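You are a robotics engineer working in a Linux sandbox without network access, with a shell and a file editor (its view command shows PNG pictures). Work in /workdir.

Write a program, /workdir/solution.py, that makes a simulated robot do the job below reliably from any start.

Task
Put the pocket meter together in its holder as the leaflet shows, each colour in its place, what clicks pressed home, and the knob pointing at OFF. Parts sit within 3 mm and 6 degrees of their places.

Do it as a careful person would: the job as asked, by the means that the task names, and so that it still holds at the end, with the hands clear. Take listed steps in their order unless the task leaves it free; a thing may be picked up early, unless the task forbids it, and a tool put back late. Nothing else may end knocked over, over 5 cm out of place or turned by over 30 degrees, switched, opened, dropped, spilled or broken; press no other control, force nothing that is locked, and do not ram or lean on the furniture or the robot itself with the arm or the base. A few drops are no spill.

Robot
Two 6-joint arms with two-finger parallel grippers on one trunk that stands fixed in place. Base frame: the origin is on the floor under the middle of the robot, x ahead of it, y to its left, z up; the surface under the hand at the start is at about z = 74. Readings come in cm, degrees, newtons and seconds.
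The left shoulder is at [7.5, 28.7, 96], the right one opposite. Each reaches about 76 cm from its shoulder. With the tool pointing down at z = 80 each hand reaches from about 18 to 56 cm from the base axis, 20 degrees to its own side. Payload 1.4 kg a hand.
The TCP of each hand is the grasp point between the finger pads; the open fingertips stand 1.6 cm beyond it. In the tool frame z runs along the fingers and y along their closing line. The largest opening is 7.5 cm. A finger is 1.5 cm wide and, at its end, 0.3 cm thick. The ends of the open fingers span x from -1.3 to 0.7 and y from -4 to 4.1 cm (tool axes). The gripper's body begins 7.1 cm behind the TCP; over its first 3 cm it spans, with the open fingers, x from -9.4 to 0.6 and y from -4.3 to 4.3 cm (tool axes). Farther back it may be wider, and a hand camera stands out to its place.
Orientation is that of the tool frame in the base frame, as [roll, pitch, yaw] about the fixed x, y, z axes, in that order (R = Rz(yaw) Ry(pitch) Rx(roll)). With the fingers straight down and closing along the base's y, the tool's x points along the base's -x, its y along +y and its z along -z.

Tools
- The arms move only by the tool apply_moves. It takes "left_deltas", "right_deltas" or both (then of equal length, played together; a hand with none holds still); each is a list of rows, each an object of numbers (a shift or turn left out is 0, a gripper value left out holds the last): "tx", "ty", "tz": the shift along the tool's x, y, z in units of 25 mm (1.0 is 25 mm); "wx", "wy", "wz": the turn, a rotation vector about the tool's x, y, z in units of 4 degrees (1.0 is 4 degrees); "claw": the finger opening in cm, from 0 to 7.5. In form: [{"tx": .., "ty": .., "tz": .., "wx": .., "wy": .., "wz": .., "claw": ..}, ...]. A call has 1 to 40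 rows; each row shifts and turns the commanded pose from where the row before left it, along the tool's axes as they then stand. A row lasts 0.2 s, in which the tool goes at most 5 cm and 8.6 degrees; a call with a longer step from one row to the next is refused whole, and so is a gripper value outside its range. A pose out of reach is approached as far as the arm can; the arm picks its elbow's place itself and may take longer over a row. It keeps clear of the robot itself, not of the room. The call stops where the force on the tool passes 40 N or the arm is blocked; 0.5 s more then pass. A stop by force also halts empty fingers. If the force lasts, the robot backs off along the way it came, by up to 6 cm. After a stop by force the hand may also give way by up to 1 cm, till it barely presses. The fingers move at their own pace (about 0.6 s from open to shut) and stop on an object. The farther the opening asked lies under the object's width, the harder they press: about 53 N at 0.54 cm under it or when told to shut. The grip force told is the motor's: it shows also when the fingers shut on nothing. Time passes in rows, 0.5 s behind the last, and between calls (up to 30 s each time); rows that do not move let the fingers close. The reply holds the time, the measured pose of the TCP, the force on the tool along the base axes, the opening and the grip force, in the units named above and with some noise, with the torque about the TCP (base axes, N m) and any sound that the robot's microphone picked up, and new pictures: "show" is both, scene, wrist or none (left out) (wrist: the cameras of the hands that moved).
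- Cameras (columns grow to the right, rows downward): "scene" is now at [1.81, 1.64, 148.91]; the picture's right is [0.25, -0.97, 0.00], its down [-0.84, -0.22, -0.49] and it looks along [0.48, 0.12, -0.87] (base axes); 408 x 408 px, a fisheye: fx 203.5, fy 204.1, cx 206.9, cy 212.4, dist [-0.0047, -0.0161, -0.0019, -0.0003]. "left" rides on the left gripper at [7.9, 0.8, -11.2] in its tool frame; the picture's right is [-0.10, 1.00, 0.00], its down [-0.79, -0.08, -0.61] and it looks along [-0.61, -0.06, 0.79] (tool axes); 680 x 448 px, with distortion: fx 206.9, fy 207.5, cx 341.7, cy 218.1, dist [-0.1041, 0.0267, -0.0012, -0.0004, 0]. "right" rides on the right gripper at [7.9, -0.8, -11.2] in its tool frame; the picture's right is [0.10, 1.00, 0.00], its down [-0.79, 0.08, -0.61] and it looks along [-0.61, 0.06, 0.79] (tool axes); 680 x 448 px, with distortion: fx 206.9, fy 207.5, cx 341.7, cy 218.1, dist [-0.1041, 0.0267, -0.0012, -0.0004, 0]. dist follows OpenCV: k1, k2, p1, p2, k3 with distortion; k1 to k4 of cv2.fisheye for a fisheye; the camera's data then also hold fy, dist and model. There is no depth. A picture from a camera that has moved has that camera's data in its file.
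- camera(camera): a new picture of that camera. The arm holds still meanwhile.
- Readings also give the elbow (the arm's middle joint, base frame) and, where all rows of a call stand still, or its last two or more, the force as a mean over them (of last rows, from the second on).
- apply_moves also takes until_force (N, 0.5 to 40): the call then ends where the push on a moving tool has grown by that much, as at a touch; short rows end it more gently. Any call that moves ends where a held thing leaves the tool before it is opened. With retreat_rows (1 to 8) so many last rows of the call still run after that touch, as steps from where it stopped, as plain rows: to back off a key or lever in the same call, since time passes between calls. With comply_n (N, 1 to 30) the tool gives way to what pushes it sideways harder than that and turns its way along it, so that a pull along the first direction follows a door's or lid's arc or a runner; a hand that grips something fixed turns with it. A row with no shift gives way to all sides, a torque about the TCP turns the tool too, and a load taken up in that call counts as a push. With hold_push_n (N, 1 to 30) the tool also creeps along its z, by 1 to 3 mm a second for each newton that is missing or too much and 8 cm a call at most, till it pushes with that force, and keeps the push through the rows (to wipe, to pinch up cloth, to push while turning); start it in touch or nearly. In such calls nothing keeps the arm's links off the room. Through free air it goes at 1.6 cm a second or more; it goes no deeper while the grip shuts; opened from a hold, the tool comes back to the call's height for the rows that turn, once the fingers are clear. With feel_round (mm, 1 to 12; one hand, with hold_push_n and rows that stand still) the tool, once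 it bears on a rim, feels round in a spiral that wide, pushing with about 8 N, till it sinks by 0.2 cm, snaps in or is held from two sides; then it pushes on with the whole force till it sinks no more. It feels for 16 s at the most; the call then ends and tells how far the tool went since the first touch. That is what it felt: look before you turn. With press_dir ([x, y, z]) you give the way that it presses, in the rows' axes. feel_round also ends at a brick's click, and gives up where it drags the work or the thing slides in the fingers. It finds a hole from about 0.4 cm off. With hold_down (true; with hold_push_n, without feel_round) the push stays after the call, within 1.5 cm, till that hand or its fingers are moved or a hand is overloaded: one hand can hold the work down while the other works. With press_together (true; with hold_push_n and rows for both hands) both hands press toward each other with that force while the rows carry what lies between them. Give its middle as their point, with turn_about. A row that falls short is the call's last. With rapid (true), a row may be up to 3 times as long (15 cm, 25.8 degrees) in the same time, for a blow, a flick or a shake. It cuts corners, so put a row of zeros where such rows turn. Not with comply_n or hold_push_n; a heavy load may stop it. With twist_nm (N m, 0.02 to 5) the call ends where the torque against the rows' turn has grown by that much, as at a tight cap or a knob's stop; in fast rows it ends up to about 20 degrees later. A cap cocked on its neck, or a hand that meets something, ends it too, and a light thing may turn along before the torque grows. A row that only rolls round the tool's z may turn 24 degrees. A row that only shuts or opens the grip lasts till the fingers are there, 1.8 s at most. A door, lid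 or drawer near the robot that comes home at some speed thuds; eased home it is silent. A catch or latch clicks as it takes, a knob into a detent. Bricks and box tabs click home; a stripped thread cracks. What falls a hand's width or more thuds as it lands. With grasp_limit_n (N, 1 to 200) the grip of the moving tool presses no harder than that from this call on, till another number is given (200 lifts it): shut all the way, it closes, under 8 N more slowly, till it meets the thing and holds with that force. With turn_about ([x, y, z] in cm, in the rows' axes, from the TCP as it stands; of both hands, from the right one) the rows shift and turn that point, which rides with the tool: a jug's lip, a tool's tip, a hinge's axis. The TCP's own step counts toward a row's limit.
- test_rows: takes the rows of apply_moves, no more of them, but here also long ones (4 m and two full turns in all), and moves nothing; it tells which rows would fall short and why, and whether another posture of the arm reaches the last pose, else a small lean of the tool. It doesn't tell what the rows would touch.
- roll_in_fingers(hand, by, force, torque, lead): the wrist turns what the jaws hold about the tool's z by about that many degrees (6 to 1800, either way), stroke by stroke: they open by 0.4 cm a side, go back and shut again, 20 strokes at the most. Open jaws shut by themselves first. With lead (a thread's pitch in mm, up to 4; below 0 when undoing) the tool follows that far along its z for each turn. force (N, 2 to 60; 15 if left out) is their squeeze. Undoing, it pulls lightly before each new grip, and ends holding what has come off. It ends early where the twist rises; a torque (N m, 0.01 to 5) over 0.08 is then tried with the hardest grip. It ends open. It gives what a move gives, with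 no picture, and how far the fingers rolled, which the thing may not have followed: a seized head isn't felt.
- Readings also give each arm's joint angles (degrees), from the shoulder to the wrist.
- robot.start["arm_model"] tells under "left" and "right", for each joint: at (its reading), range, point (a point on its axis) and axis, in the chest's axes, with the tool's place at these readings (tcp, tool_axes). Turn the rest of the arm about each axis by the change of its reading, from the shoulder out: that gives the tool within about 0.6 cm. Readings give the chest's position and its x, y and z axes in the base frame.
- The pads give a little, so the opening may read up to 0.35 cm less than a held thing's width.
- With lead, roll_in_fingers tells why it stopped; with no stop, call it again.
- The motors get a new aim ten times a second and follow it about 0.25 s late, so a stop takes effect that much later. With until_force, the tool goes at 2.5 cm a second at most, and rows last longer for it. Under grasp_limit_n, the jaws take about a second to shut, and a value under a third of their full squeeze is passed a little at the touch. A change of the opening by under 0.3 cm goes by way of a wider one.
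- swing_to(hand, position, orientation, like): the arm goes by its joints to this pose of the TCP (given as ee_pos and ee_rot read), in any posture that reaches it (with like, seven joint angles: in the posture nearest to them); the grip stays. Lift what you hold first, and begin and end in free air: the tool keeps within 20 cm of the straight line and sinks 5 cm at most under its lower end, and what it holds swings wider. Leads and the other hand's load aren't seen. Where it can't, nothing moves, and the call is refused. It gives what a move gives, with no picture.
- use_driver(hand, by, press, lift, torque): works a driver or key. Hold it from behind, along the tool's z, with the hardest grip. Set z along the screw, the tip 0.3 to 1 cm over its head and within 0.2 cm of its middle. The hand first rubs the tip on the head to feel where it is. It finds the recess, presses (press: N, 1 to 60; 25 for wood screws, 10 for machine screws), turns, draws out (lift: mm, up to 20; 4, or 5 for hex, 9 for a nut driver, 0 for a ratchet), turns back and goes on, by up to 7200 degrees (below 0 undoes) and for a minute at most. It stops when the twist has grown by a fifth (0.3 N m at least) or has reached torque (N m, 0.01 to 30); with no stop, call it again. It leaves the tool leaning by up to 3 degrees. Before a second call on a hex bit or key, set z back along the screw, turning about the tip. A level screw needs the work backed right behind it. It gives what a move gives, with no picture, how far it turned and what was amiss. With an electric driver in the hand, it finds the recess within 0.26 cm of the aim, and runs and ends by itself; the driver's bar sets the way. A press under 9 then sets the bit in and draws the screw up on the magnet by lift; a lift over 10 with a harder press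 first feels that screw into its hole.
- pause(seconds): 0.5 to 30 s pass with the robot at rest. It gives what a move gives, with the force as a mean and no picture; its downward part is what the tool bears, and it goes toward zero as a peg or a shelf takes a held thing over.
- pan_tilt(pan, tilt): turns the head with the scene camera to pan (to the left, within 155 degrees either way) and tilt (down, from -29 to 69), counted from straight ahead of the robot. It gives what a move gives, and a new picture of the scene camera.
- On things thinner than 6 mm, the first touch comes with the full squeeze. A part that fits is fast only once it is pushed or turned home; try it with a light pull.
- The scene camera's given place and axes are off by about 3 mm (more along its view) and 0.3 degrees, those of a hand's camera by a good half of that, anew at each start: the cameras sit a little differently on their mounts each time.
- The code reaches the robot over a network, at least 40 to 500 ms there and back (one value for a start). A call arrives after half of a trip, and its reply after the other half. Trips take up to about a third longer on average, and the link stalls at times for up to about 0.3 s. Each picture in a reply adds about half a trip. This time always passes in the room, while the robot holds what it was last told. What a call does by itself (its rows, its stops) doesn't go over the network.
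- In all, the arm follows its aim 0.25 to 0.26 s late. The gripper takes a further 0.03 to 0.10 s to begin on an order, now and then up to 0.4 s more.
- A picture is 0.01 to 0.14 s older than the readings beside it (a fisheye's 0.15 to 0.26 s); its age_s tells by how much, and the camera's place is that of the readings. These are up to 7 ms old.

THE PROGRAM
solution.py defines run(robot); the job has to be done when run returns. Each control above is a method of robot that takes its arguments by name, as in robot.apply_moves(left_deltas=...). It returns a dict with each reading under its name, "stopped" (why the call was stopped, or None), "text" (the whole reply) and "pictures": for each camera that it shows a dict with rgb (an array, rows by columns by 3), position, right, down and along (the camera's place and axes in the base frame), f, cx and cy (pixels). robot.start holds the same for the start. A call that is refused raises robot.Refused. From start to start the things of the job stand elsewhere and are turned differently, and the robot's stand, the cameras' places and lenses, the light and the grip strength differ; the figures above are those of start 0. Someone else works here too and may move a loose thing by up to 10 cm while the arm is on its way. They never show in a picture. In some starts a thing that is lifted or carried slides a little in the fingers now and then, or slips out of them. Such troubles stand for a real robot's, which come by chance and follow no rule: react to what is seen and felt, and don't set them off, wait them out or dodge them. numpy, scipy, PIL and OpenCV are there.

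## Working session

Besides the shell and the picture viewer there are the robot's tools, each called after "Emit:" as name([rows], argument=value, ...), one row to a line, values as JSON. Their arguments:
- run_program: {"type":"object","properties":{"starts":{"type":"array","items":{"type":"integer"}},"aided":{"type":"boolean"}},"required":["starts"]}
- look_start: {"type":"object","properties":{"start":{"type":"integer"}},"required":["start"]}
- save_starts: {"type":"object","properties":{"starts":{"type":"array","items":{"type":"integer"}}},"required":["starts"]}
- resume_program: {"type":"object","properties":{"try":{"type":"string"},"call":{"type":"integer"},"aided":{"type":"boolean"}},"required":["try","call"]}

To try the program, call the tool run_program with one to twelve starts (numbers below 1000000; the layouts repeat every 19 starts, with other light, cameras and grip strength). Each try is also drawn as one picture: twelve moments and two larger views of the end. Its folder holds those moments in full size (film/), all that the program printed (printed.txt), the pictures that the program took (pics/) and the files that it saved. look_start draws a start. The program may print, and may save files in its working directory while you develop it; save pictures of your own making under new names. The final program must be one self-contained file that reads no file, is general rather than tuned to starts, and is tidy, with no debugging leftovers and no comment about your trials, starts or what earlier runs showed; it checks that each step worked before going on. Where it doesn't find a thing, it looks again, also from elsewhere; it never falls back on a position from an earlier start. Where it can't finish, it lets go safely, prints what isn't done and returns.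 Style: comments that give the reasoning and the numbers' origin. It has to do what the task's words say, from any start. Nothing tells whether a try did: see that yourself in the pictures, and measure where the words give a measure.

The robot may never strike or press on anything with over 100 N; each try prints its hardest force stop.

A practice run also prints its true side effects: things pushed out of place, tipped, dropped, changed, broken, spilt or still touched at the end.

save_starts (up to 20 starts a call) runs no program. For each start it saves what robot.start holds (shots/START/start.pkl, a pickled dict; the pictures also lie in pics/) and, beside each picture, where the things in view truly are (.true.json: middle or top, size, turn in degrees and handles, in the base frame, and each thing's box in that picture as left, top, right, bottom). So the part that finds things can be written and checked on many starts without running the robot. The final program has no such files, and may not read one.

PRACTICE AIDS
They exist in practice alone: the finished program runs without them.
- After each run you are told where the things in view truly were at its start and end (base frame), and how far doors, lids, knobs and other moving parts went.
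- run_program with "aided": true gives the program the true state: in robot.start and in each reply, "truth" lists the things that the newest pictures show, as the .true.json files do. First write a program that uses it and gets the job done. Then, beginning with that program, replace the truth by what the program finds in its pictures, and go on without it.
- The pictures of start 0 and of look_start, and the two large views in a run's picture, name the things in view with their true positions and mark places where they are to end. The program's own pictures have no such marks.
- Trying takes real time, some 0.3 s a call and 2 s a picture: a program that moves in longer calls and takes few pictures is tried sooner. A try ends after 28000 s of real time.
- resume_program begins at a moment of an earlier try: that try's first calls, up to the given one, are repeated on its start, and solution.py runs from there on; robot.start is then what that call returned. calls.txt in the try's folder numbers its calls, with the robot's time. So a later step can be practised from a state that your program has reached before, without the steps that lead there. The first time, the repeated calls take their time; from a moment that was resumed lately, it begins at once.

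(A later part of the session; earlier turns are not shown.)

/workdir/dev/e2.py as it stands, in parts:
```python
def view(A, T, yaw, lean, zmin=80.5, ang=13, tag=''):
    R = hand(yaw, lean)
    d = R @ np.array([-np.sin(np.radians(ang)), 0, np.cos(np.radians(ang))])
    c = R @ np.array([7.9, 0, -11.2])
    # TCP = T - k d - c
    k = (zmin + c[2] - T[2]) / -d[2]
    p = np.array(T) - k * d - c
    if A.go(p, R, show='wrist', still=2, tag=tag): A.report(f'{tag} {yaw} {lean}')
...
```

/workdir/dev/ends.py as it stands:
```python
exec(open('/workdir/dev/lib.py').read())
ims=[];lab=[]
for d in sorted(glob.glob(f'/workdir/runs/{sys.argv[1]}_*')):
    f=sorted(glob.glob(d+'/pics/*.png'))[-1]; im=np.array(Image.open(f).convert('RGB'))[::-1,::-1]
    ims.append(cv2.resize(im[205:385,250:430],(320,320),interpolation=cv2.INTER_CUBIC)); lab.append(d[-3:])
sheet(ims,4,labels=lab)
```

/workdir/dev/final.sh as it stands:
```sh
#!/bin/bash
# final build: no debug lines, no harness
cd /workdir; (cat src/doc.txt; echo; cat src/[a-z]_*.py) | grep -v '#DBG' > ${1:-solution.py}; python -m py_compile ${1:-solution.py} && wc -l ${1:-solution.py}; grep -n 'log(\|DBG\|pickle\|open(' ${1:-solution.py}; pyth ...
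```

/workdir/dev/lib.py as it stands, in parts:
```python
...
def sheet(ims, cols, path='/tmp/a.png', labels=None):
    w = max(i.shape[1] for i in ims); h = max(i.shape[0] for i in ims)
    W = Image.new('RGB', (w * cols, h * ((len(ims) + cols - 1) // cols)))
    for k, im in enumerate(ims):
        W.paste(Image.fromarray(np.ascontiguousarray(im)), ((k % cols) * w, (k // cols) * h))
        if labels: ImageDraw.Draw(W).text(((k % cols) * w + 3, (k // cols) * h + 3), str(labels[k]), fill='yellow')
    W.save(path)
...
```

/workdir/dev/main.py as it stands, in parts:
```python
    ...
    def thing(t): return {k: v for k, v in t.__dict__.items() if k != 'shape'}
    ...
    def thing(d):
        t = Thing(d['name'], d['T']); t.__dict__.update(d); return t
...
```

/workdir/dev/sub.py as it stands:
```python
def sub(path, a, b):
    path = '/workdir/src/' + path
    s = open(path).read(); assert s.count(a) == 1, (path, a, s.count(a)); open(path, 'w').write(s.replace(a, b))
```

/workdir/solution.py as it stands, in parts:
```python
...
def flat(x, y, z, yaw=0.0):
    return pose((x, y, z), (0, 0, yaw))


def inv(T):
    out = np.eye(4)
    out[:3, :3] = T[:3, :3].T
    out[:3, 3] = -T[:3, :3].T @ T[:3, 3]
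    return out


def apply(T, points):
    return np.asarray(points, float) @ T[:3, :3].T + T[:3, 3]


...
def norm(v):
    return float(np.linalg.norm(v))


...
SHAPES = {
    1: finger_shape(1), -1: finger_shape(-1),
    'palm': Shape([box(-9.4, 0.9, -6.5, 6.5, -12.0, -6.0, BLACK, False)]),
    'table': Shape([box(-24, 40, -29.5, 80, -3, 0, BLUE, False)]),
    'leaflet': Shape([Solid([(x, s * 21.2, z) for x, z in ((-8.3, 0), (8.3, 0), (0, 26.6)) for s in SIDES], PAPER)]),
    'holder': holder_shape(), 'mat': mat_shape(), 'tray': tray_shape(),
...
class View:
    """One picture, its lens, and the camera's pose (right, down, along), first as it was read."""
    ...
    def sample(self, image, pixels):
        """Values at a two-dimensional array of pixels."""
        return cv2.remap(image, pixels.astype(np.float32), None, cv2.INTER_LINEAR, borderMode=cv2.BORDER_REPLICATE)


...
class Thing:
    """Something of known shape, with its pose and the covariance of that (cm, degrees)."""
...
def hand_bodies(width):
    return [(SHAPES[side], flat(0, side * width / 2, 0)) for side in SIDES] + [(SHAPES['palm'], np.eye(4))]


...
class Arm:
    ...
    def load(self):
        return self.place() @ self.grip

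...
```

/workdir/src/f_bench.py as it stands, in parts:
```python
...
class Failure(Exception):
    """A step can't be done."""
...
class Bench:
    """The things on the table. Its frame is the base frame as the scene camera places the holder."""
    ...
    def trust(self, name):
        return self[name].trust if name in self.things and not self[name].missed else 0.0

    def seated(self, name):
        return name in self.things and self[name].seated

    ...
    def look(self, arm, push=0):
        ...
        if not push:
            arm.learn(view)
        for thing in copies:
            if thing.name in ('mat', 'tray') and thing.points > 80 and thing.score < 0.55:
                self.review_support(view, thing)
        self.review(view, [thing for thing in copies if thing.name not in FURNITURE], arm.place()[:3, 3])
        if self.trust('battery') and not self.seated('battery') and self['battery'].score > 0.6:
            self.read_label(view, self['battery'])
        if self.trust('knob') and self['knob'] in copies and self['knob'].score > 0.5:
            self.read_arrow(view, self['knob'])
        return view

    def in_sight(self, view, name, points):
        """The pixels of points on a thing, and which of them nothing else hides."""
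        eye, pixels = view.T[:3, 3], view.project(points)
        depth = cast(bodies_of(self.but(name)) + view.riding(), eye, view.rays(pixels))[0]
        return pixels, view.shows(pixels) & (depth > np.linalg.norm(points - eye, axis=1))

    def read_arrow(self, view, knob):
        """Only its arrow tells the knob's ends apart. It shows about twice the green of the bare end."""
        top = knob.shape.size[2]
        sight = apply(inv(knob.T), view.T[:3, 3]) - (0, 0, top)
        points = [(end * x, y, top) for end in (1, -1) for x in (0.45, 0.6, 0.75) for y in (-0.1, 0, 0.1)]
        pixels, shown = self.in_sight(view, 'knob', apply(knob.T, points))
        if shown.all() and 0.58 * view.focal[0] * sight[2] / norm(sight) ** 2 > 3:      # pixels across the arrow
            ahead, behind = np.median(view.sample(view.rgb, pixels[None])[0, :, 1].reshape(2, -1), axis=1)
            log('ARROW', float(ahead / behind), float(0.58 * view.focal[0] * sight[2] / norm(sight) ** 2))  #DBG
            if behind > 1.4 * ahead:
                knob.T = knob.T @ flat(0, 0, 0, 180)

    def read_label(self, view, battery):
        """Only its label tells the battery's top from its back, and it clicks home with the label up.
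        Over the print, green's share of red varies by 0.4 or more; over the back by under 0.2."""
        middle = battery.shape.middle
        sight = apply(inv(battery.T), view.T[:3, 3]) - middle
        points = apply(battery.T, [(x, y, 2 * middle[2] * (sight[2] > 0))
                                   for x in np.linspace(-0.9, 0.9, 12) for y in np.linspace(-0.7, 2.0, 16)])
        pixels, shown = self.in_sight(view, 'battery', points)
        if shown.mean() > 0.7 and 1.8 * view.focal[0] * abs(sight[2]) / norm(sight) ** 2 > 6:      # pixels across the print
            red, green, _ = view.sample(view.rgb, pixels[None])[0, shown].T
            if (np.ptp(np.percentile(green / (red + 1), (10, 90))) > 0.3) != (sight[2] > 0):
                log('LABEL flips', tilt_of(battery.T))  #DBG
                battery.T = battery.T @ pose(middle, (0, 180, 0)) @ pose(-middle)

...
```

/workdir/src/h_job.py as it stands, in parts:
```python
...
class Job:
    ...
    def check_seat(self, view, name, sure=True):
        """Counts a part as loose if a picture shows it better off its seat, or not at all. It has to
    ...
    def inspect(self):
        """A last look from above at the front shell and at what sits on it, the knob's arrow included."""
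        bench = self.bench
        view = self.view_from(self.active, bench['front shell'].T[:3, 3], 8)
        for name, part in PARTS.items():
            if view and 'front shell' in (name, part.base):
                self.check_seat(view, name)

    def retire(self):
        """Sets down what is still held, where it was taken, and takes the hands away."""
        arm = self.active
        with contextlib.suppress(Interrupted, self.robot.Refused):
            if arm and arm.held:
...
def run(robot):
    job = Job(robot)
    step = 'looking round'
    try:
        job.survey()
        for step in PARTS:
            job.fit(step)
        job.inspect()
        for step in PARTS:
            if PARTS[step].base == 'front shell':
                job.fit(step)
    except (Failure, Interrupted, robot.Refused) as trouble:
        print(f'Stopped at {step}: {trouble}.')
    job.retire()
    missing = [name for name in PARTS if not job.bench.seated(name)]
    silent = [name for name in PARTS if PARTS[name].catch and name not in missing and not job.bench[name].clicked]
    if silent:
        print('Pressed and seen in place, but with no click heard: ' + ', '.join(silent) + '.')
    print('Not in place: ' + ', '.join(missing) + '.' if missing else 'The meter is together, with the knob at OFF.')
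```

View /tmp/a.png

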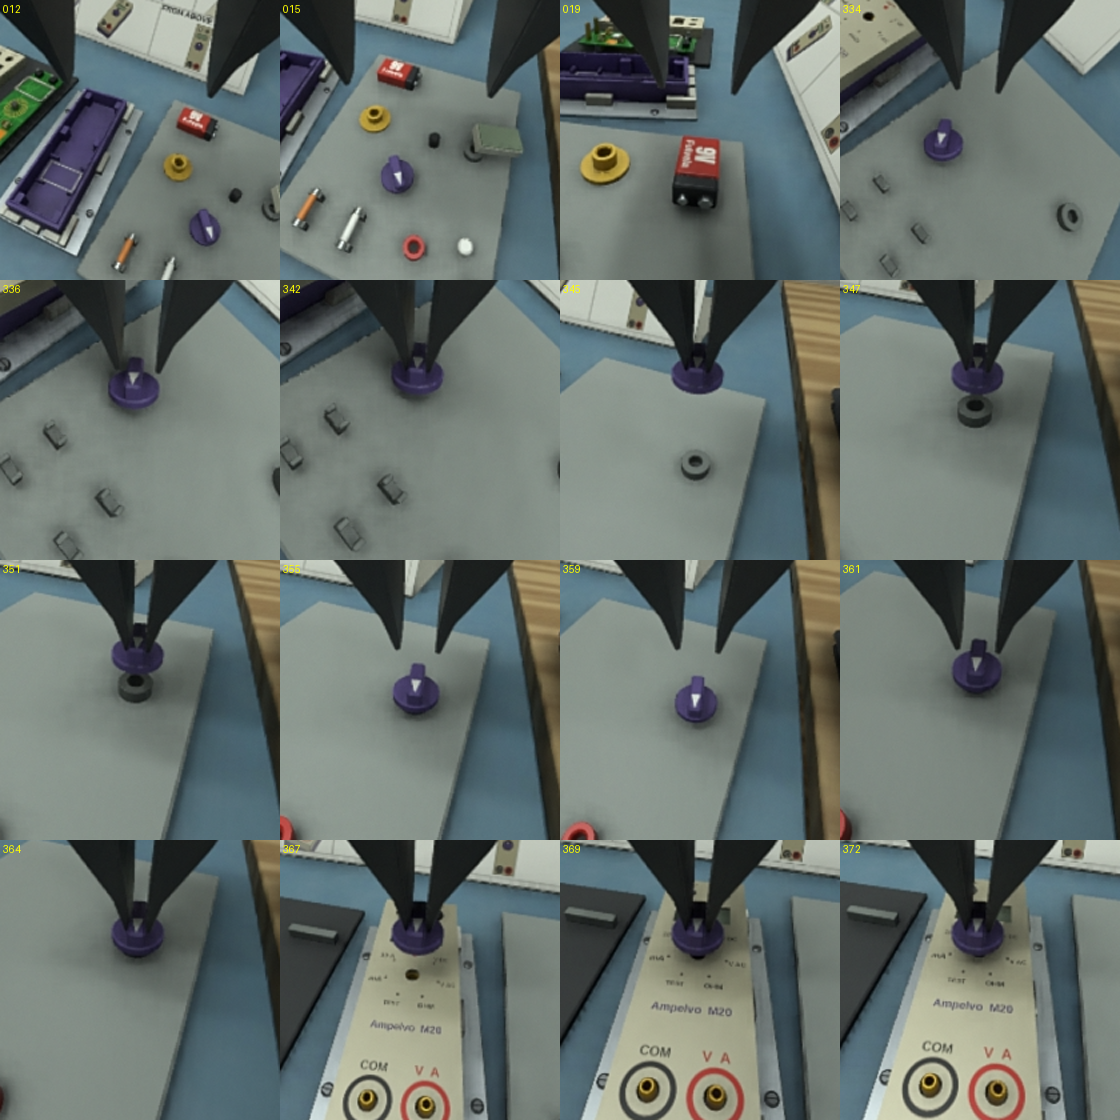

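```bash
cd /workdir && export OMP_NUM_THREADS=1 OPENBLAS_NUM_THREADS=1 && python - <<'EOF'
exec(open('dev/sub.py').read())
s=open('src/f_bench.py').read()
a=s.index('    def read_arrow'); b=s.index('    def read_label')
s=s[:a]+'''    def knob_reversed(self, view):
        """Whether the arrow shows at the knob's other end. It has twice the green of the bare end or more."""
        T, top = self['knob'].T, SHAPES['knob'].size[2]
        sight = apply(inv(T), view.T[:3, 3]) - (0, 0, top)
        points = [(end * x, y, top) for end in (1, -1) for x in (0.45, 0.6, 0.75) for y in (-0.1, 0, 0.1)]
        pixels, shown = self.in_sight(view, 'knob', apply(T, points))
        if not shown.all() or 0.58 * view.focal[0] * sight[2] / norm(sight) ** 2 < 3:       # pixels across the arrow
            return False
        ahead, behind = np.median(view.sample(view.rgb, pixels[None])[0, :, 1].reshape(2, -1), axis=1)
        return behind > 1.4 * ahead

'''+s[b:]
open('src/f_bench.py','w').write(s)
sub('f_bench.py','''        if self.trust('knob') and self['knob'] in copies and self['knob'].score > 0.5:
            self.read_arrow(view, self['knob'])
''','''        if any(thing.name == 'knob' and not thing.seated for thing in near) and self['knob'].score > 0.4 and self.knob_reversed(view):
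            self['knob'].T = self['knob'].T @ flat(0, 0, 0, 180)
''')
sub('h_job.py','''                self.check_seat(view, name)

''','''                self.check_seat(view, name)
        if view and bench.seated('knob') and bench.knob_reversed(view):
            bench['knob'].seated = False
            raise Failure('the knob has clicked home pointing away from OFF')

''')
sub('h_job.py','''        job.inspect()
''','''        step = 'the last look'
        job.inspect()
''')
EOF
cat > /tmp/tb.py <<'EOF'
exec(open('/workdir/dev/lib.py').read())
log=lambda *a:None
class A: pass
for f in ('043_start324','046_start357'):
    L=pickle.load(open(f'/tmp/looks_{f}.pkl','rb')); out=[]
    for n,l in L.items():
        if 'knob' not in l['things']: continue
        v=View({**l['pic'],'rgb':l['rgb']}); v.T=l['T']; v.riders=[(s,inv(l['mount'])@T) for s,T in hand_bodies(l['width'])]
        b=Bench(); b.things={k:Thing(k,T) for k,(T,sd) in l['things'].items()}
        r=b.knob_reversed(v); b['knob'].T=b['knob'].T@flat(0,0,0,180); out.append((r,b.knob_reversed(v)))
    print(f,len(out),'false alarms, caught flips',np.sum(out,0))
EOF
python /tmp/tb.py
sed 's/^    if os.environ.get(.FLIP.).*/    t=job.bench["knob"]; print("yaw",yaw_of(t.T)); t.T=t.T@flat(0,0,0,180)/; s/^pickle.dump.*/print("yaw after",yaw_of(job.bench["knob"].T))/' dev/replay.py > /tmp/replay2.py; UPTO=75 python /tmp/replay2.py 048_start335; bash dev/final.sh; cp solution.py old/final051.py; grep -c -E "DBG|log\(" solution.py
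```

```text
043_start324 69 false alarms, caught flips [ 0 17]
046_start357 84 false alarms, caught flips [ 0 14]
yaw 125.76538120108779
AssertionError((75, 'apply_moves', 'apply_moves'))
yaw after 125.65591225979756
2013 solution.py
0
```

Emit:
run_program(starts=[391,392,393,394,395,396,397,398,399,400,401,410])

```text
start 391: the program ran to its end; ended at 561 s after 325 calls; force stops 0; side effects: none; picture: runs/051_start391/film.png
truly, at the start (base frame, cm): meter board middle [50.1, 8.2, 77.1], turned -97.0 degrees; display block middle [50.9, -25.8, 76.0], turned 103.0 degrees; switch rotor middle [51.1, -13.4, 75.5], turned -97.0 degrees; block battery middle [57.3, -14.3, 75.6], turned -97.0 degrees; white fuse middle [40.6, -15.0, 75.9], turned -97.0 degrees; orange fuse middle [41.2, -11.1, 75.9], turned -97.0 degrees; white button middle [41.4, -23.8, 75.5], turned -150.0 degrees; meter front shell middle [51.1, 16.9, 75.7], turned -97.0 degrees; range knob middle [45.6, -17.4, 75.9], turned 120.0 degrees; black socket collar middle [38.5, -24.7, 75.3], turned 79.0 degrees; red socket collar middle [40.6, -20.1, 75.3], turned -163.0 degrees; parts board middle [48.5, -18.1, 75.0], turned -97.0 degrees; meter back shell middle [48.5, -2.0, 75.8], turned -90.0 degrees; parts board middle [50.6, 12.7, 74.9], turned -97.0 degrees; folded grey t-shirt middle [46.9, -48.7, 76.9], turned -89.0 degrees; folded grey t-shirt middle [47.6, -48.4, 74.9], turned -91.0 degrees
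truly, at the end (base frame, cm): meter board middle [48.5, -2.0, 77.9], turned -90.0 degrees; display block middle [52.7, -2.0, 77.5], turned 90.0 degrees; switch rotor middle [49.1, -2.0, 77.5], turned -82.0 degrees; white button middle [55.1, -0.7, 78.3], turned -135.0 degrees; black button middle [55.1, -3.3, 78.3], turned 118.0 degrees; meter front shell middle [48.5, -2.0, 77.7], turned -90.0 degrees; range knob middle [49.1, -2.0, 79.0], turned -90.0 degrees; black socket collar middle [41.9, -0.7, 79.1], turned 111.0 degrees; red socket collar middle [41.9, -3.3, 79.1], turned -149.0 degrees; folded grey t-shirt middle [46.9, -48.7, 76.9], turned -89.0 degrees; folded grey t-shirt middle [47.6, -48.4, 74.9], turned -91.0 degrees; remote control middle [34.5, -70.5, 74.8], turned -88.0 degrees; mended tuner middle [50.4, -70.0, 74.9], turned -2.0 degrees; green plug middle [60.7, 54.5, 74.6], turned 90.0 degrees
The meter is together, with the knob at OFF.

start 392: the program ran to its end; ended at 544 s after 315 calls; force stops 0; side effects: none; picture: runs/051_start392/film.png
truly, at the start (base frame, cm): meter board middle [36.8, 20.3, 77.1], turned -102.0 degrees; display block middle [47.9, -8.0, 75.5], turned 99.0 degrees; switch rotor middle [39.6, -2.5, 75.5], turned -83.0 degrees; block battery middle [45.8, -0.8, 75.6], turned 89.0 degrees; white fuse middle [29.8, -6.6, 75.9], turned -83.0 degrees; orange fuse middle [29.3, -2.7, 75.9], turned -83.0 degrees; white button middle [32.9, -16.2, 75.5], turned -150.0 degrees; black button middle [34.7, -8.5, 75.5], turned -177.0 degrees; meter front shell middle [38.7, 28.8, 75.7], turned -102.0 degrees; range knob middle [38.9, -7.7, 75.9], turned 35.0 degrees; black socket collar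 middle [38.7, -13.2, 75.3], turned -37.0 degrees; red socket collar middle [42.9, -12.0, 75.3], turned 61.0 degrees; meter back shell middle [38.5, 8.0, 75.8], turned -90.0 degrees; parts board middle [38.2, -7.7, 75.0], turned -83.0 degrees; parts board middle [37.8, 24.7, 74.9], turned -102.0 degrees; folded grey t-shirt middle [36.9, -38.7, 76.9], turned -89.0 degrees
truly, at the end (base frame, cm): meter board middle [38.4, 8.0, 77.9], turned -90.0 degrees; display block middle [42.6, 8.0, 77.5], turned 90.0 degrees; white button middle [45.0, 9.3, 78.3], turned -135.0 degrees; black button middle [45.1, 6.7, 78.3], turned -159.0 degrees; meter front shell middle [38.5, 8.0, 77.7], turned -90.0 degrees; range knob middle [39.1, 8.0, 79.0], turned -90.0 degrees; black socket collar middle [31.9, 9.3, 79.1], turned 11.0 degrees; folded grey t-shirt middle [36.9, -38.7, 76.9], turned -89.0 degrees; remote control middle [24.5, -60.5, 74.8], turned -88.0 degrees; folded grey t-shirt middle [37.6, -38.4, 74.9], turned -91.0 degrees; mended tuner middle [40.3, -60.0, 74.9], turned -2.0 degrees; parts board middle [37.8, 24.7, 74.9], turned -102.0 degrees; battery pack middle [50.7, -63.0, 74.8], turned -94.0 degrees
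The meter is together, with the knob at OFF.

start 393: the program ran to its end; ended at 553 s after 353 calls; force stops 0; side effects: none; picture: runs/051_start393/film.png
truly, at the start (base frame, cm): meter board middle [42.8, 22.5, 77.1], turned -118.0 degrees; display block middle [58.8, -8.8, 75.5], turned -138.0 degrees; switch rotor middle [45.9, 1.1, 75.5], turned -32.0 degrees; block battery middle [57.5, -2.6, 75.6], turned -100.0 degrees; white fuse middle [41.0, -4.7, 75.9], turned -89.0 degrees; orange fuse middle [40.9, -0.7, 75.9], turned -89.0 degrees; white button middle [40.9, -10.3, 75.5], turned 140.0 degrees; black button middle [45.3, -5.1, 75.5], turned 59.0 degrees; meter front shell middle [47.0, 30.1, 75.7], turned -118.0 degrees; range knob middle [52.6, -2.2, 75.9], turned 1.0 degrees; black socket collar middle [53.0, -6.1, 75.3], turned 138.0 degrees; red socket collar middle [44.8, -9.6, 75.3], turned 95.0 degrees; meter back shell middle [48.5, 8.0, 75.8], turned -90.0 degrees; parts board middle [45.0, 26.4, 74.9], turned -118.0 degrees; parts board middle [49.2, -6.5, 75.0], turned -89.0 degrees; folded grey t-shirt middle [46.9, -38.7, 76.9], turned -89.0 degrees
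truly, at the end (base frame, cm): meter board middle [48.5, 8.0, 77.9], turned -90.0 degrees; display block middle [52.6, 8.0, 77.5], turned -90.0 degrees; white button middle [55.1, 9.3, 78.3], turned 170.0 degrees; black button middle [55.1, 6.7, 78.3], turned 74.0 degrees; meter front shell middle [48.5, 8.0, 77.7], turned -90.0 degrees; range knob middle [49.1, 8.0, 79.0], turned -90.0 degrees; black socket collar middle [41.9, 9.3, 79.1], turned 153.0 degrees; red socket collar middle [41.9, 6.7, 79.1], turned 128.0 degrees; remote control middle [34.5, -60.5, 74.8], turned -88.0 degrees; folded grey t-shirt middle [46.9, -38.7, 76.9], turned -89.0 degrees; folded grey t-shirt middle [47.6, -38.4, 74.9], turned -91.0 degrees; mended tuner middle [50.3, -60.0, 74.9], turned -2.0 degrees; parts board middle [45.0, 26.4, 74.9], turned -118.0 degrees
The meter is together, with the knob at OFF.

start 394: the program ran to its end; ended at 598 s after 328 calls; force stops 0; side effects: none; picture: runs/051_start394/film.png
truly, at the start (base frame, cm): meter board middle [38.1, 20.9, 77.1], turned -75.0 degrees; display block middle [36.0, -8.8, 75.5], turned -2.0 degrees; switch rotor middle [35.9, -0.6, 75.5], turned -91.0 degrees; block battery middle [43.2, -6.2, 75.6], turned -152.0 degrees; white fuse middle [25.7, -6.6, 75.9], turned -87.0 degrees; orange fuse middle [25.6, -2.6, 75.9], turned -87.0 degrees; white button middle [25.5, -15.2, 75.5], turned -87.0 degrees; black button middle [43.7, -16.1, 75.5], turned 151.0 degrees; meter front shell middle [35.8, 29.3, 75.7], turned -75.0 degrees; range knob middle [36.3, -13.7, 76.0], turned -87.0 degrees; black socket collar middle [30.6, -2.4, 75.3], turned -52.0 degrees; red socket collar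 middle [30.8, -16.8, 75.3], turned 130.0 degrees; parts board middle [34.0, -8.3, 75.0], turned -87.0 degrees; meter back shell middle [43.5, 8.0, 75.8], turned -90.0 degrees; parts board middle [36.9, 25.2, 74.9], turned -75.0 degrees; folded grey t-shirt middle [41.9, -38.7, 76.9], turned -89.0 degrees
truly, at the end (base frame, cm): meter board middle [43.4, 8.0, 77.9], turned -90.0 degrees; display block middle [47.6, 8.0, 77.5], turned 90.0 degrees; white button middle [50.0, 9.3, 78.3], turned -42.0 degrees; black button middle [50.0, 6.7, 78.3], turned -179.0 degrees; meter front shell middle [43.5, 8.0, 77.7], turned -90.0 degrees; range knob middle [44.1, 8.0, 79.0], turned -90.0 degrees; black socket collar middle [36.9, 9.3, 79.1], turned -42.0 degrees; red socket collar middle [36.9, 6.7, 79.1], turned 166.0 degrees; remote control middle [29.5, -60.5, 74.8], turned -88.0 degrees; folded grey t-shirt middle [41.9, -38.7, 76.9], turned -89.0 degrees; folded grey t-shirt middle [42.6, -38.4, 74.9], turned -91.0 degrees; mended tuner middle [45.3, -60.0, 74.9], turned -2.0 degrees; parts board middle [36.9, 25.2, 74.9], turned -75.0 degrees; battery pack middle [55.7, -63.0, 74.8], turned -94.0 degrees
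The meter is together, with the knob at OFF.

start 395: the program ran to its end; ended at 631 s after 368 calls; force stops 0; side effects: none; picture: runs/051_start395/film.png
truly, at the start (base frame, cm): meter board middle [38.6, 24.6, 77.1], turned -107.0 degrees; display block middle [39.9, -10.4, 75.5], turned -154.0 degrees; switch rotor middle [49.0, -5.6, 75.5], turned -95.0 degrees; block battery middle [48.0, 4.6, 75.6], turned 41.0 degrees; white fuse middle [32.7, -2.4, 75.9], turned -81.0 degrees; orange fuse middle [32.0, 1.5, 75.9], turned -81.0 degrees; white button middle [35.2, -4.6, 75.5], turned 64.0 degrees; black button middle [50.5, -1.0, 75.5], turned 140.0 degrees; meter front shell middle [41.1, 32.9, 75.7], turned -107.0 degrees; range knob middle [40.2, -4.7, 75.9], turned 145.0 degrees; black socket collar middle [36.3, 0.0, 75.3], turned 20.0 degrees; red socket collar middle [44.8, -1.9, 75.3], turned -52.0 degrees; parts board middle [39.9, 28.9, 74.9], turned -107.0 degrees; meter back shell middle [48.5, 13.0, 75.8], turned -90.0 degrees; parts board middle [41.1, -3.1, 75.0], turned -81.0 degrees; folded grey t-shirt middle [46.9, -33.7, 76.9], turned -89.0 degrees
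truly, at the end (base frame, cm): meter board middle [48.5, 13.0, 77.9], turned -90.0 degrees; display block middle [52.6, 13.0, 77.5], turned -90.0 degrees; white button middle [55.1, 14.3, 78.3], turned 93.0 degrees; black button middle [55.1, 11.7, 78.3], turned 153.0 degrees; meter front shell middle [48.5, 13.0, 77.7], turned -90.0 degrees; range knob middle [49.1, 13.0, 79.0], turned -90.0 degrees; black socket collar middle [41.9, 14.3, 79.1], turned 39.0 degrees; red socket collar middle [41.9, 11.7, 79.1], turned -37.0 degrees; remote control middle [34.5, -55.5, 74.8], turned -88.0 degrees; folded grey t-shirt middle [46.9, -33.7, 76.9], turned -89.0 degrees; parts board middle [39.9, 28.9, 74.9], turned -107.0 degrees; folded grey t-shirt middle [47.6, -33.4, 74.9], turned -91.0 degrees; mended tuner middle [50.4, -55.0, 74.9], turned -2.0 degrees
Pressed and seen in place, but with no click heard: knob.
The meter is together, with the knob at OFF.

start 396: the program ran to its end; ended at 515 s after 304 calls; force stops 0; side effects: none; picture: runs/051_start396/film.png
truly, at the start (base frame, cm): meter board middle [28.9, 18.8, 77.1], turned -106.0 degrees; display block middle [45.6, -9.5, 75.5], turned 177.0 degrees; switch rotor middle [33.0, -5.1, 75.5], turned 178.0 degrees; block battery middle [43.9, -3.9, 75.6], turned 133.0 degrees; white fuse middle [28.0, -6.7, 75.9], turned -85.0 degrees; orange fuse middle [27.6, -2.7, 75.9], turned -85.0 degrees; white button middle [28.1, -15.3, 75.5], turned -85.0 degrees; black button middle [31.0, -16.0, 75.5], turned 101.0 degrees; meter front shell middle [31.3, 27.1, 75.7], turned -106.0 degrees; range knob middle [37.8, -1.5, 75.9], turned 67.0 degrees; black socket collar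 middle [32.2, -10.8, 75.3], turned 18.0 degrees; red socket collar middle [38.7, -6.6, 75.3], turned 155.0 degrees; parts board middle [36.3, -7.9, 75.0], turned -85.0 degrees; meter back shell middle [38.5, 8.0, 75.8], turned -90.0 degrees; parts board middle [30.1, 23.1, 74.9], turned -106.0 degrees; folded grey t-shirt middle [36.9, -38.7, 76.9], turned -89.0 degrees
truly, at the end (base frame, cm): meter board middle [38.4, 8.1, 77.9], turned -90.0 degrees; display block middle [42.7, 8.1, 77.5], turned 90.0 degrees; white button middle [45.0, 9.4, 78.3], turned -54.0 degrees; black button middle [45.0, 6.8, 78.3], turned 126.0 degrees; meter front shell middle [38.5, 8.0, 77.7], turned -90.0 degrees; range knob middle [39.1, 8.0, 79.0], turned -90.0 degrees; black socket collar middle [31.9, 9.3, 79.1], turned 50.0 degrees; red socket collar middle [31.9, 6.7, 79.1], turned 156.0 degrees; folded grey t-shirt middle [36.9, -38.7, 76.9], turned -89.0 degrees; remote control middle [24.5, -60.5, 74.8], turned -88.0 degrees; folded grey t-shirt middle [37.6, -38.4, 74.9], turned -91.0 degrees; mended tuner middle [40.3, -60.0, 74.9], turned -2.0 degrees; parts board middle [30.1, 23.1, 74.9], turned -106.0 degrees; battery pack middle [50.7, -63.0, 74.8], turned -94.0 degrees
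The meter is together, with the knob at OFF.

start 397: the program ran to its end; ended at 623 s after 316 calls; force stops 0; side effects: none; picture: runs/051_start397/film.png
truly, at the start (base frame, cm): meter board middle [48.6, 13.5, 77.1], turned -88.0 degrees; display block middle [58.0, -14.1, 75.5], turned 40.0 degrees; switch rotor middle [47.0, -6.0, 75.5], turned -172.0 degrees; block battery middle [57.7, -5.4, 75.6], turned -94.0 degrees; white fuse middle [41.2, -9.5, 75.9], turned -94.0 degrees; orange fuse middle [41.5, -5.5, 75.9], turned -94.0 degrees; white button middle [37.6, -19.1, 75.5], turned -93.0 degrees; black button middle [45.8, -12.2, 75.5], turned 115.0 degrees; meter front shell middle [48.3, 22.1, 75.7], turned -88.0 degrees; range knob middle [51.4, -11.9, 75.9], turned 100.0 degrees; red socket collar middle [46.1, -15.8, 75.3], turned -18.0 degrees; parts board middle [49.2, -12.0, 75.0], turned -94.0 degrees; meter back shell middle [48.5, 3.0, 75.8], turned -90.0 degrees; parts board middle [48.4, 17.9, 74.9], turned -88.0 degrees; folded grey t-shirt middle [46.9, -43.7, 76.9], turned -89.0 degrees; folded grey t-shirt middle [47.6, -43.4, 74.9], turned -91.0 degrees
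truly, at the end (base frame, cm): meter board middle [48.5, 3.0, 77.9], turned -90.0 degrees; display block middle [52.7, 3.0, 77.5], turned 90.0 degrees; switch rotor middle [49.1, 2.9, 77.5], turned -157.0 degrees; white button middle [55.1, 4.3, 78.3], turned -63.0 degrees; black button middle [55.1, 1.7, 78.3], turned 130.0 degrees; meter front shell middle [48.5, 3.0, 77.7], turned -90.0 degrees; range knob middle [49.1, 3.0, 79.0], turned -90.0 degrees; black socket collar middle [41.9, 4.3, 79.1], turned -10.0 degrees; red socket collar middle [41.9, 1.7, 79.1], turned 27.0 degrees; folded grey t-shirt middle [46.9, -43.7, 76.9], turned -89.0 degrees; remote control middle [34.5, -65.5, 74.8], turned -88.0 degrees; folded grey t-shirt middle [47.6, -43.4, 74.9], turned -91.0 degrees; mended tuner middle [50.3, -65.0, 74.9], turned -2.0 degrees; parts board middle [48.4, 17.9, 74.9], turned -88.0 degrees
The meter is together, with the knob at OFF.

start 398: the program ran to its end; ended at 732 s after 380 calls; force stops 0; side effects: none; picture: runs/051_start398/film.png
truly, at the start (base frame, cm): meter board middle [40.3, 20.5, 77.1], turned -108.0 degrees; display block middle [44.2, -11.6, 75.5], turned 172.0 degrees; switch rotor middle [38.9, -5.8, 75.5], turned 27.0 degrees; block battery middle [46.0, -5.1, 75.6], turned -100.0 degrees; white fuse middle [29.4, -4.9, 75.9], turned -100.0 degrees; orange fuse middle [30.1, -0.9, 75.9], turned -100.0 degrees; white button middle [28.5, -13.6, 75.5], turned -46.0 degrees; black button middle [34.6, -9.6, 75.5], turned 69.0 degrees; meter front shell middle [42.9, 28.8, 75.7], turned -108.0 degrees; range knob middle [38.0, -14.1, 76.0], turned -100.0 degrees; black socket collar middle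 [44.8, -15.0, 75.3], turned 78.0 degrees; red socket collar middle [34.6, -3.8, 75.3], turned 113.0 degrees; parts board middle [37.1, -8.3, 75.0], turned -100.0 degrees; meter back shell middle [43.5, 8.0, 75.8], turned -90.0 degrees; parts board middle [41.6, 24.8, 74.9], turned -108.0 degrees; folded grey t-shirt middle [41.9, -38.7, 76.9], turned -89.0 degrees
truly, at the end (base frame, cm): meter board middle [43.5, 8.0, 77.9], turned -90.0 degrees; display block middle [47.7, 8.0, 77.5], turned -90.0 degrees; white button middle [50.1, 9.3, 78.3], turned -17.0 degrees; black button middle [50.1, 6.7, 78.3], turned 101.0 degrees; meter front shell middle [43.5, 8.0, 77.7], turned -90.0 degrees; range knob middle [44.1, 8.0, 79.0], turned -90.0 degrees; black socket collar middle [36.9, 9.3, 79.1], turned 111.0 degrees; red socket collar middle [36.9, 6.7, 79.1], turned 111.0 degrees; remote control middle [29.5, -60.5, 74.8], turned -88.0 degrees; folded grey t-shirt middle [41.9, -38.7, 76.9], turned -89.0 degrees; folded grey t-shirt middle [42.6, -38.4, 74.9], turned -91.0 degrees; mended tuner middle [45.3, -60.0, 74.9], turned -2.0 degrees; parts board middle [41.6, 24.8, 74.9], turned -108.0 degrees; battery pack middle [55.7, -63.0, 74.8], turned -94.0 degrees
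The meter is together, with the knob at OFF.

start 399: the program ran to its end; ended at 526 s after 298 calls; force stops 0; side effects: none; picture: runs/051_start399/film.png
truly, at the start (base frame, cm): meter board middle [52.6, 20.1, 77.1], turned -84.0 degrees; display block middle [54.9, -2.5, 75.5], turned 58.0 degrees; switch rotor middle [48.6, -9.7, 75.5], turned -81.0 degrees; block battery middle [44.7, -3.9, 75.6], turned -67.0 degrees; white fuse middle [39.8, -8.0, 75.9], turned -87.0 degrees; orange fuse middle [39.6, -4.0, 75.9], turned -87.0 degrees; white button middle [37.3, -10.8, 75.5], turned -28.0 degrees; black button middle [42.1, -10.2, 75.5], turned -180.0 degrees; meter front shell middle [51.6, 28.8, 75.7], turned -84.0 degrees; range knob middle [50.5, -14.8, 76.0], turned -87.0 degrees; black socket collar middle [58.8, -9.1, 75.3], turned 147.0 degrees; red socket collar middle [54.2, -16.9, 75.3], turned -162.0 degrees; meter back shell middle [48.5, 8.0, 75.8], turned -90.0 degrees; parts board middle [52.1, 24.6, 74.9], turned -84.0 degrees; parts board middle [48.1, -9.5, 75.0], turned -87.0 degrees; folded grey t-shirt middle [46.9, -38.7, 76.9], turned -89.0 degrees
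truly, at the end (base frame, cm): meter board middle [48.5, 8.1, 77.9], turned -90.0 degrees; display block middle [52.7, 8.1, 77.5], turned 91.0 degrees; switch rotor middle [49.1, 8.0, 77.5], turned -66.0 degrees; white button middle [55.1, 9.4, 78.3], turned 6.0 degrees; black button middle [55.1, 6.8, 78.3], turned -151.0 degrees; meter front shell middle [48.5, 8.0, 77.7], turned -90.0 degrees; range knob middle [49.1, 8.0, 79.0], turned -90.0 degrees; black socket collar middle [41.9, 9.4, 79.1], turned 177.0 degrees; red socket collar middle [41.9, 6.8, 79.1], turned -120.0 degrees; remote control middle [34.5, -60.5, 74.8], turned -88.0 degrees; folded grey t-shirt middle [46.9, -38.7, 76.9], turned -89.0 degrees; folded grey t-shirt middle [47.6, -38.4, 74.9], turned -91.0 degrees; mended tuner middle [50.4, -60.0, 74.9], turned -2.0 degrees; parts board middle [52.1, 24.6, 74.9], turned -84.0 degrees
The meter is together, with the knob at OFF.

start 400: the program ran to its end; ended at 537 s after 304 calls; force stops 0; side effects: none; picture: runs/051_start400/film.png
truly, at the start (base frame, cm): meter board middle [34.3, 15.0, 77.1], turned -107.0 degrees; display block middle [45.8, -17.9, 75.5], turned -96.0 degrees; switch rotor middle [36.4, -8.2, 75.5], turned -29.0 degrees; block battery middle [47.9, -8.1, 75.6], turned 68.0 degrees; white fuse middle [30.1, -9.8, 75.9], turned -96.0 degrees; orange fuse middle [30.5, -5.8, 75.9], turned -96.0 degrees; white button middle [40.6, -14.7, 75.5], turned 62.0 degrees; black button middle [26.3, -19.4, 75.5], turned 36.0 degrees; meter front shell middle [36.9, 23.3, 75.7], turned -107.0 degrees; range knob middle [32.5, -18.0, 75.9], turned -45.0 degrees; black socket collar middle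 [37.3, -14.1, 75.3], turned -175.0 degrees; red socket collar middle [28.0, -16.3, 75.3], turned 21.0 degrees; parts board middle [38.1, -12.6, 75.0], turned -96.0 degrees; parts board middle [35.7, 19.3, 74.9], turned -107.0 degrees; meter back shell middle [43.5, 3.0, 75.8], turned -90.0 degrees; folded grey t-shirt middle [41.9, -43.7, 76.9], turned -89.0 degrees
truly, at the end (base frame, cm): meter board middle [43.5, 3.0, 77.9], turned -90.0 degrees; display block middle [47.7, 3.0, 77.5], turned -90.0 degrees; white button middle [50.1, 4.3, 78.3], turned 76.0 degrees; black button middle [50.1, 1.7, 78.3], turned 66.0 degrees; meter front shell middle [43.5, 3.0, 77.7], turned -90.0 degrees; range knob middle [44.1, 3.0, 79.0], turned -90.0 degrees; black socket collar middle [36.9, 4.3, 79.1], turned -162.0 degrees; red socket collar middle [36.9, 1.7, 79.1], turned 33.0 degrees; folded grey t-shirt middle [41.9, -43.7, 76.9], turned -89.0 degrees; folded grey t-shirt middle [42.6, -43.4, 74.9], turned -91.0 degrees; remote control middle [29.5, -65.5, 74.8], turned -88.0 degrees; mended tuner middle [45.3, -65.0, 74.9], turned -2.0 degrees; parts board middle [35.7, 19.3, 74.9], turned -107.0 degrees; battery pack middle [55.7, -68.0, 74.8], turned -94.0 degrees; parts board middle [38.1, -12.6, 75.0], turned -96.0 degrees
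The meter is together, with the knob at OFF.

start 401: the program ran to its end; ended at 719 s after 424 calls; force stops 0; side effects: none; picture: runs/051_start401/film.png
truly, at the start (base frame, cm): meter board middle [31.8, 20.7, 77.1], turned -87.0 degrees; display block middle [41.6, -15.8, 76.1], turned 21.0 degrees; switch rotor middle [41.3, -3.0, 75.5], turned 38.0 degrees; block battery middle [46.0, -5.2, 75.6], turned -92.0 degrees; white fuse middle [29.5, -7.5, 75.9], turned -92.0 degrees; orange fuse middle [29.6, -3.5, 75.9], turned -92.0 degrees; white button middle [32.8, -18.2, 75.5], turned 70.0 degrees; black button middle [33.4, -6.3, 75.5], turned 87.0 degrees; meter front shell middle [31.4, 29.4, 75.7], turned -87.0 degrees; range knob middle [39.1, -9.1, 75.9], turned -126.0 degrees; black socket collar middle [32.8, -13.5, 75.3], turned 59.0 degrees; red socket collar middle [34.1, -10.0, 75.3], turned -92.0 degrees; parts board middle [31.6, 25.2, 74.9], turned -87.0 degrees; meter back shell middle [38.5, 8.0, 75.8], turned -90.0 degrees; parts board middle [37.6, -9.7, 75.0], turned -92.0 degrees; pocket meter leaflet middle [63.7, 10.6, 87.3], turned -88.0 degrees
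truly, at the end (base frame, cm): meter board middle [38.5, 8.0, 77.9], turned -90.0 degrees; display block middle [42.7, 8.0, 77.5], turned 90.0 degrees; white button middle [45.1, 9.3, 78.3], turned 102.0 degrees; black button middle [45.1, 6.7, 78.3], turned 123.0 degrees; meter front shell middle [38.5, 8.0, 77.7], turned -90.0 degrees; range knob middle [39.1, 8.0, 79.0], turned -91.0 degrees; black socket collar middle [31.9, 9.2, 79.1], turned 91.0 degrees; red socket collar middle [31.9, 6.6, 79.1], turned -78.0 degrees; folded grey t-shirt middle [36.9, -38.7, 76.9], turned -89.0 degrees; remote control middle [24.5, -60.5, 74.8], turned -88.0 degrees; folded grey t-shirt middle [37.6, -38.4, 74.9], turned -91.0 degrees; mended tuner middle [40.3, -60.0, 74.9], turned -2.0 degrees; parts board middle [31.6, 25.2, 74.9], turned -87.0 degrees; battery pack middle [50.7, -63.0, 74.8], turned -94.0 degrees
Pressed and seen in place, but with no click heard: knob.
The meter is together, with the knob at OFF.

start 410: the program ran to its end; ended at 657 s after 330 calls; force stops 0; side effects: none; picture: runs/051_start410/film.png
truly, at the start (base frame, cm): meter board middle [50.1, 8.2, 77.1], turned -97.0 degrees; display block middle [50.9, -25.8, 76.0], turned 103.0 degrees; switch rotor middle [51.1, -13.4, 75.5], turned -97.0 degrees; block battery middle [57.3, -14.4, 75.6], turned -97.0 degrees; white fuse middle [40.6, -15.1, 75.9], turned -97.0 degrees; orange fuse middle [41.1, -11.1, 75.9], turned -97.0 degrees; white button middle [41.4, -23.8, 75.5], turned -150.0 degrees; black button middle [49.9, -19.9, 75.5], turned 103.0 degrees; meter front shell middle [51.1, 16.9, 75.7], turned -97.0 degrees; range knob middle [45.6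, -17.4, 75.9], turned 120.0 degrees; black socket collar middle [38.5, -24.8, 75.3], turned 79.0 degrees; red socket collar middle [40.6, -20.1, 75.3], turned -163.0 degrees; meter back shell middle [48.5, -2.0, 75.8], turned -90.0 degrees; parts board middle [50.6, 12.7, 74.9], turned -97.0 degrees; parts board middle [48.5, -18.1, 75.0], turned -97.0 degrees; folded grey t-shirt middle [46.9, -48.7, 76.9], turned -89.0 degrees
truly, at the end (base frame, cm): meter board middle [48.5, -2.1, 77.9], turned -90.0 degrees; display block middle [52.8, -2.1, 77.5], turned 90.0 degrees; switch rotor middle [49.1, -2.1, 77.5], turned -82.0 degrees; white button middle [55.1, -0.8, 78.3], turned -134.0 degrees; black button middle [55.1, -3.4, 78.3], turned 117.0 degrees; meter front shell middle [48.5, -2.0, 77.7], turned -90.0 degrees; range knob middle [49.1, -2.0, 79.0], turned -90.0 degrees; black socket collar middle [41.9, -0.7, 79.1], turned 112.0 degrees; red socket collar middle [41.9, -3.3, 79.1], turned -149.0 degrees; folded grey t-shirt middle [46.9, -48.7, 76.9], turned -89.0 degrees; folded grey t-shirt middle [47.6, -48.4, 74.9], turned -91.0 degrees; remote control middle [34.5, -70.5, 74.8], turned -88.0 degrees; mended tuner middle [50.3, -70.0, 74.9], turned -2.0 degrees; green plug middle [60.7, 54.4, 74.6], turned 90.0 degrees
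The meter is together, with the knob at OFF.
```

```bash
cd /workdir && export OMP_NUM_THREADS=1 && rm -f /tmp/a.png && python dev/ends.py 051 && echo ok; cmp solution.py old/final051.py && echo same
```

```text
ok
same
```

View /tmp/a.png

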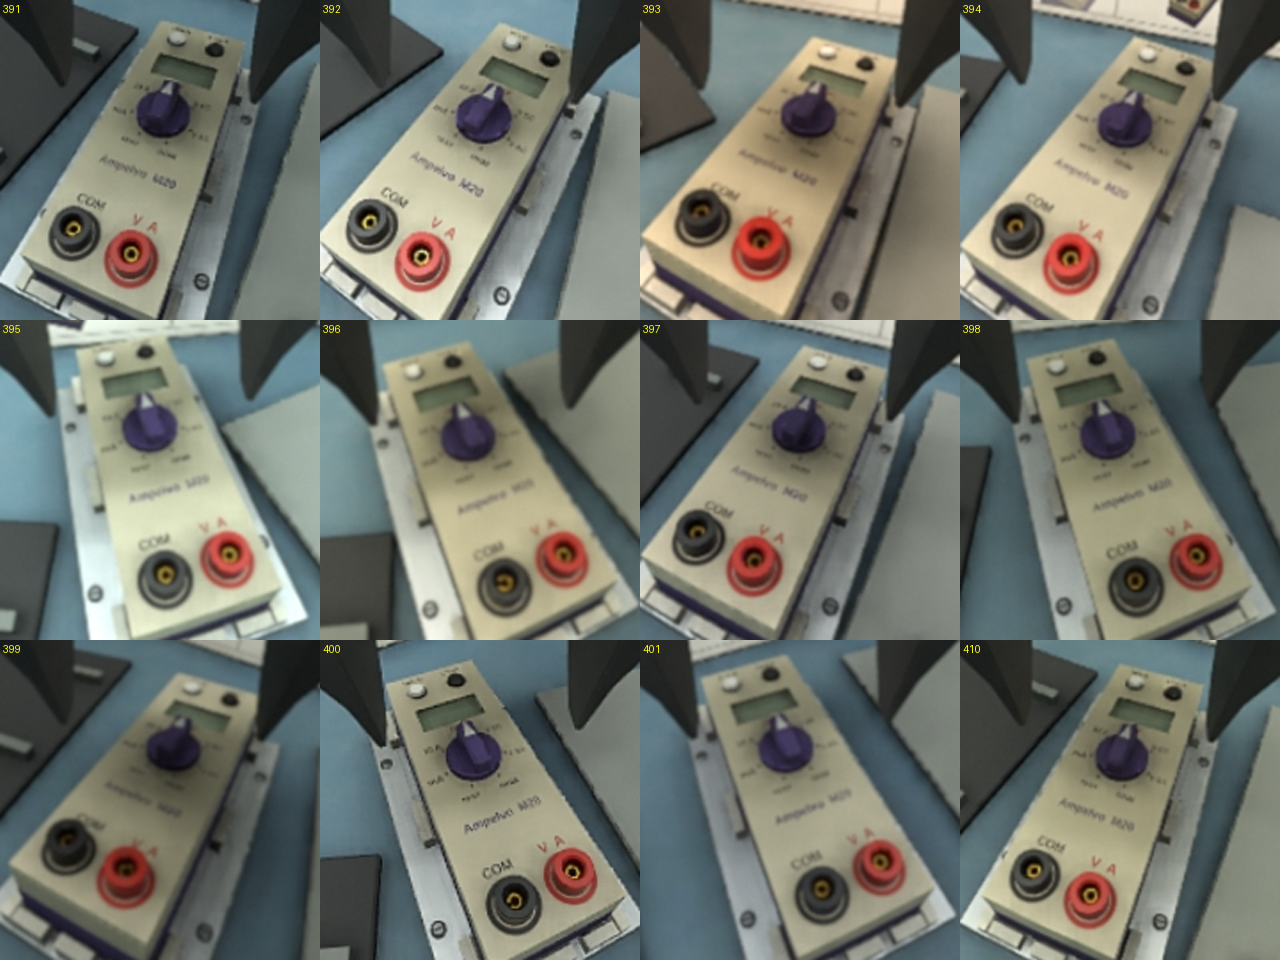

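```bash
cd /workdir && export OMP_NUM_THREADS=1 && cmp solution.py runs/051_start410/solution.py && echo same; sed -n '40,42p' runs/051_start401/calls.txt | cut -c1-200; grep -i -c -E "thud|slip|left the|stopp|drop" runs/051_*/calls.txt | tr '\n' ' ' | sed 's#runs/051_start##g; s#/calls.txt##g'; rm -f /tmp/a.png; python - <<'EOF'
exec(open('/workdir/dev/lib.py').read())
ims=[];lab=[]
for d in sorted(glob.glob('/workdir/runs/051_*')):
    fs=[f for f in sorted(glob.glob(d+'/pics/*.png')) if 'scene' not in f]
    for f in fs[::-1]:
        im=np.array(Image.open(f).convert('RGB'))[::-1,::-1]; a=im.astype(float)
        m=((a[...,1]>1.5*a[...,0])&(a[...,1]>1.5*a[...,2])&(a[...,1]>35)).astype(np.uint8)
        n,L,st,c=cv2.connectedComponentsWithStats(cv2.dilate(m,np.ones((9,9))))
        if n>1:
            k=1+st[1:,4].argmax()
            if m[L==k].sum()>1100: break
    x,y=c[k].astype(int); ims.append(cv2.resize(cv2.getRectSubPix(np.ascontiguousarray(im),(170,170),(float(x),float(y))),(320,320),interpolation=cv2.INTER_CUBIC)); lab.append(d[-3:]+' '+f.split('/')[-1][:3])
sheet(ims,4,labels=lab); print('ok')
EOF
```

```text
same
40 78.3 s apply_moves
41 78.5 s camera
42 80.6 s apply_moves
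391:0 392:0 393:0 394:0 395:0 396:0 397:0 398:0 399:0 400:0 401:0 410:0 ok
```

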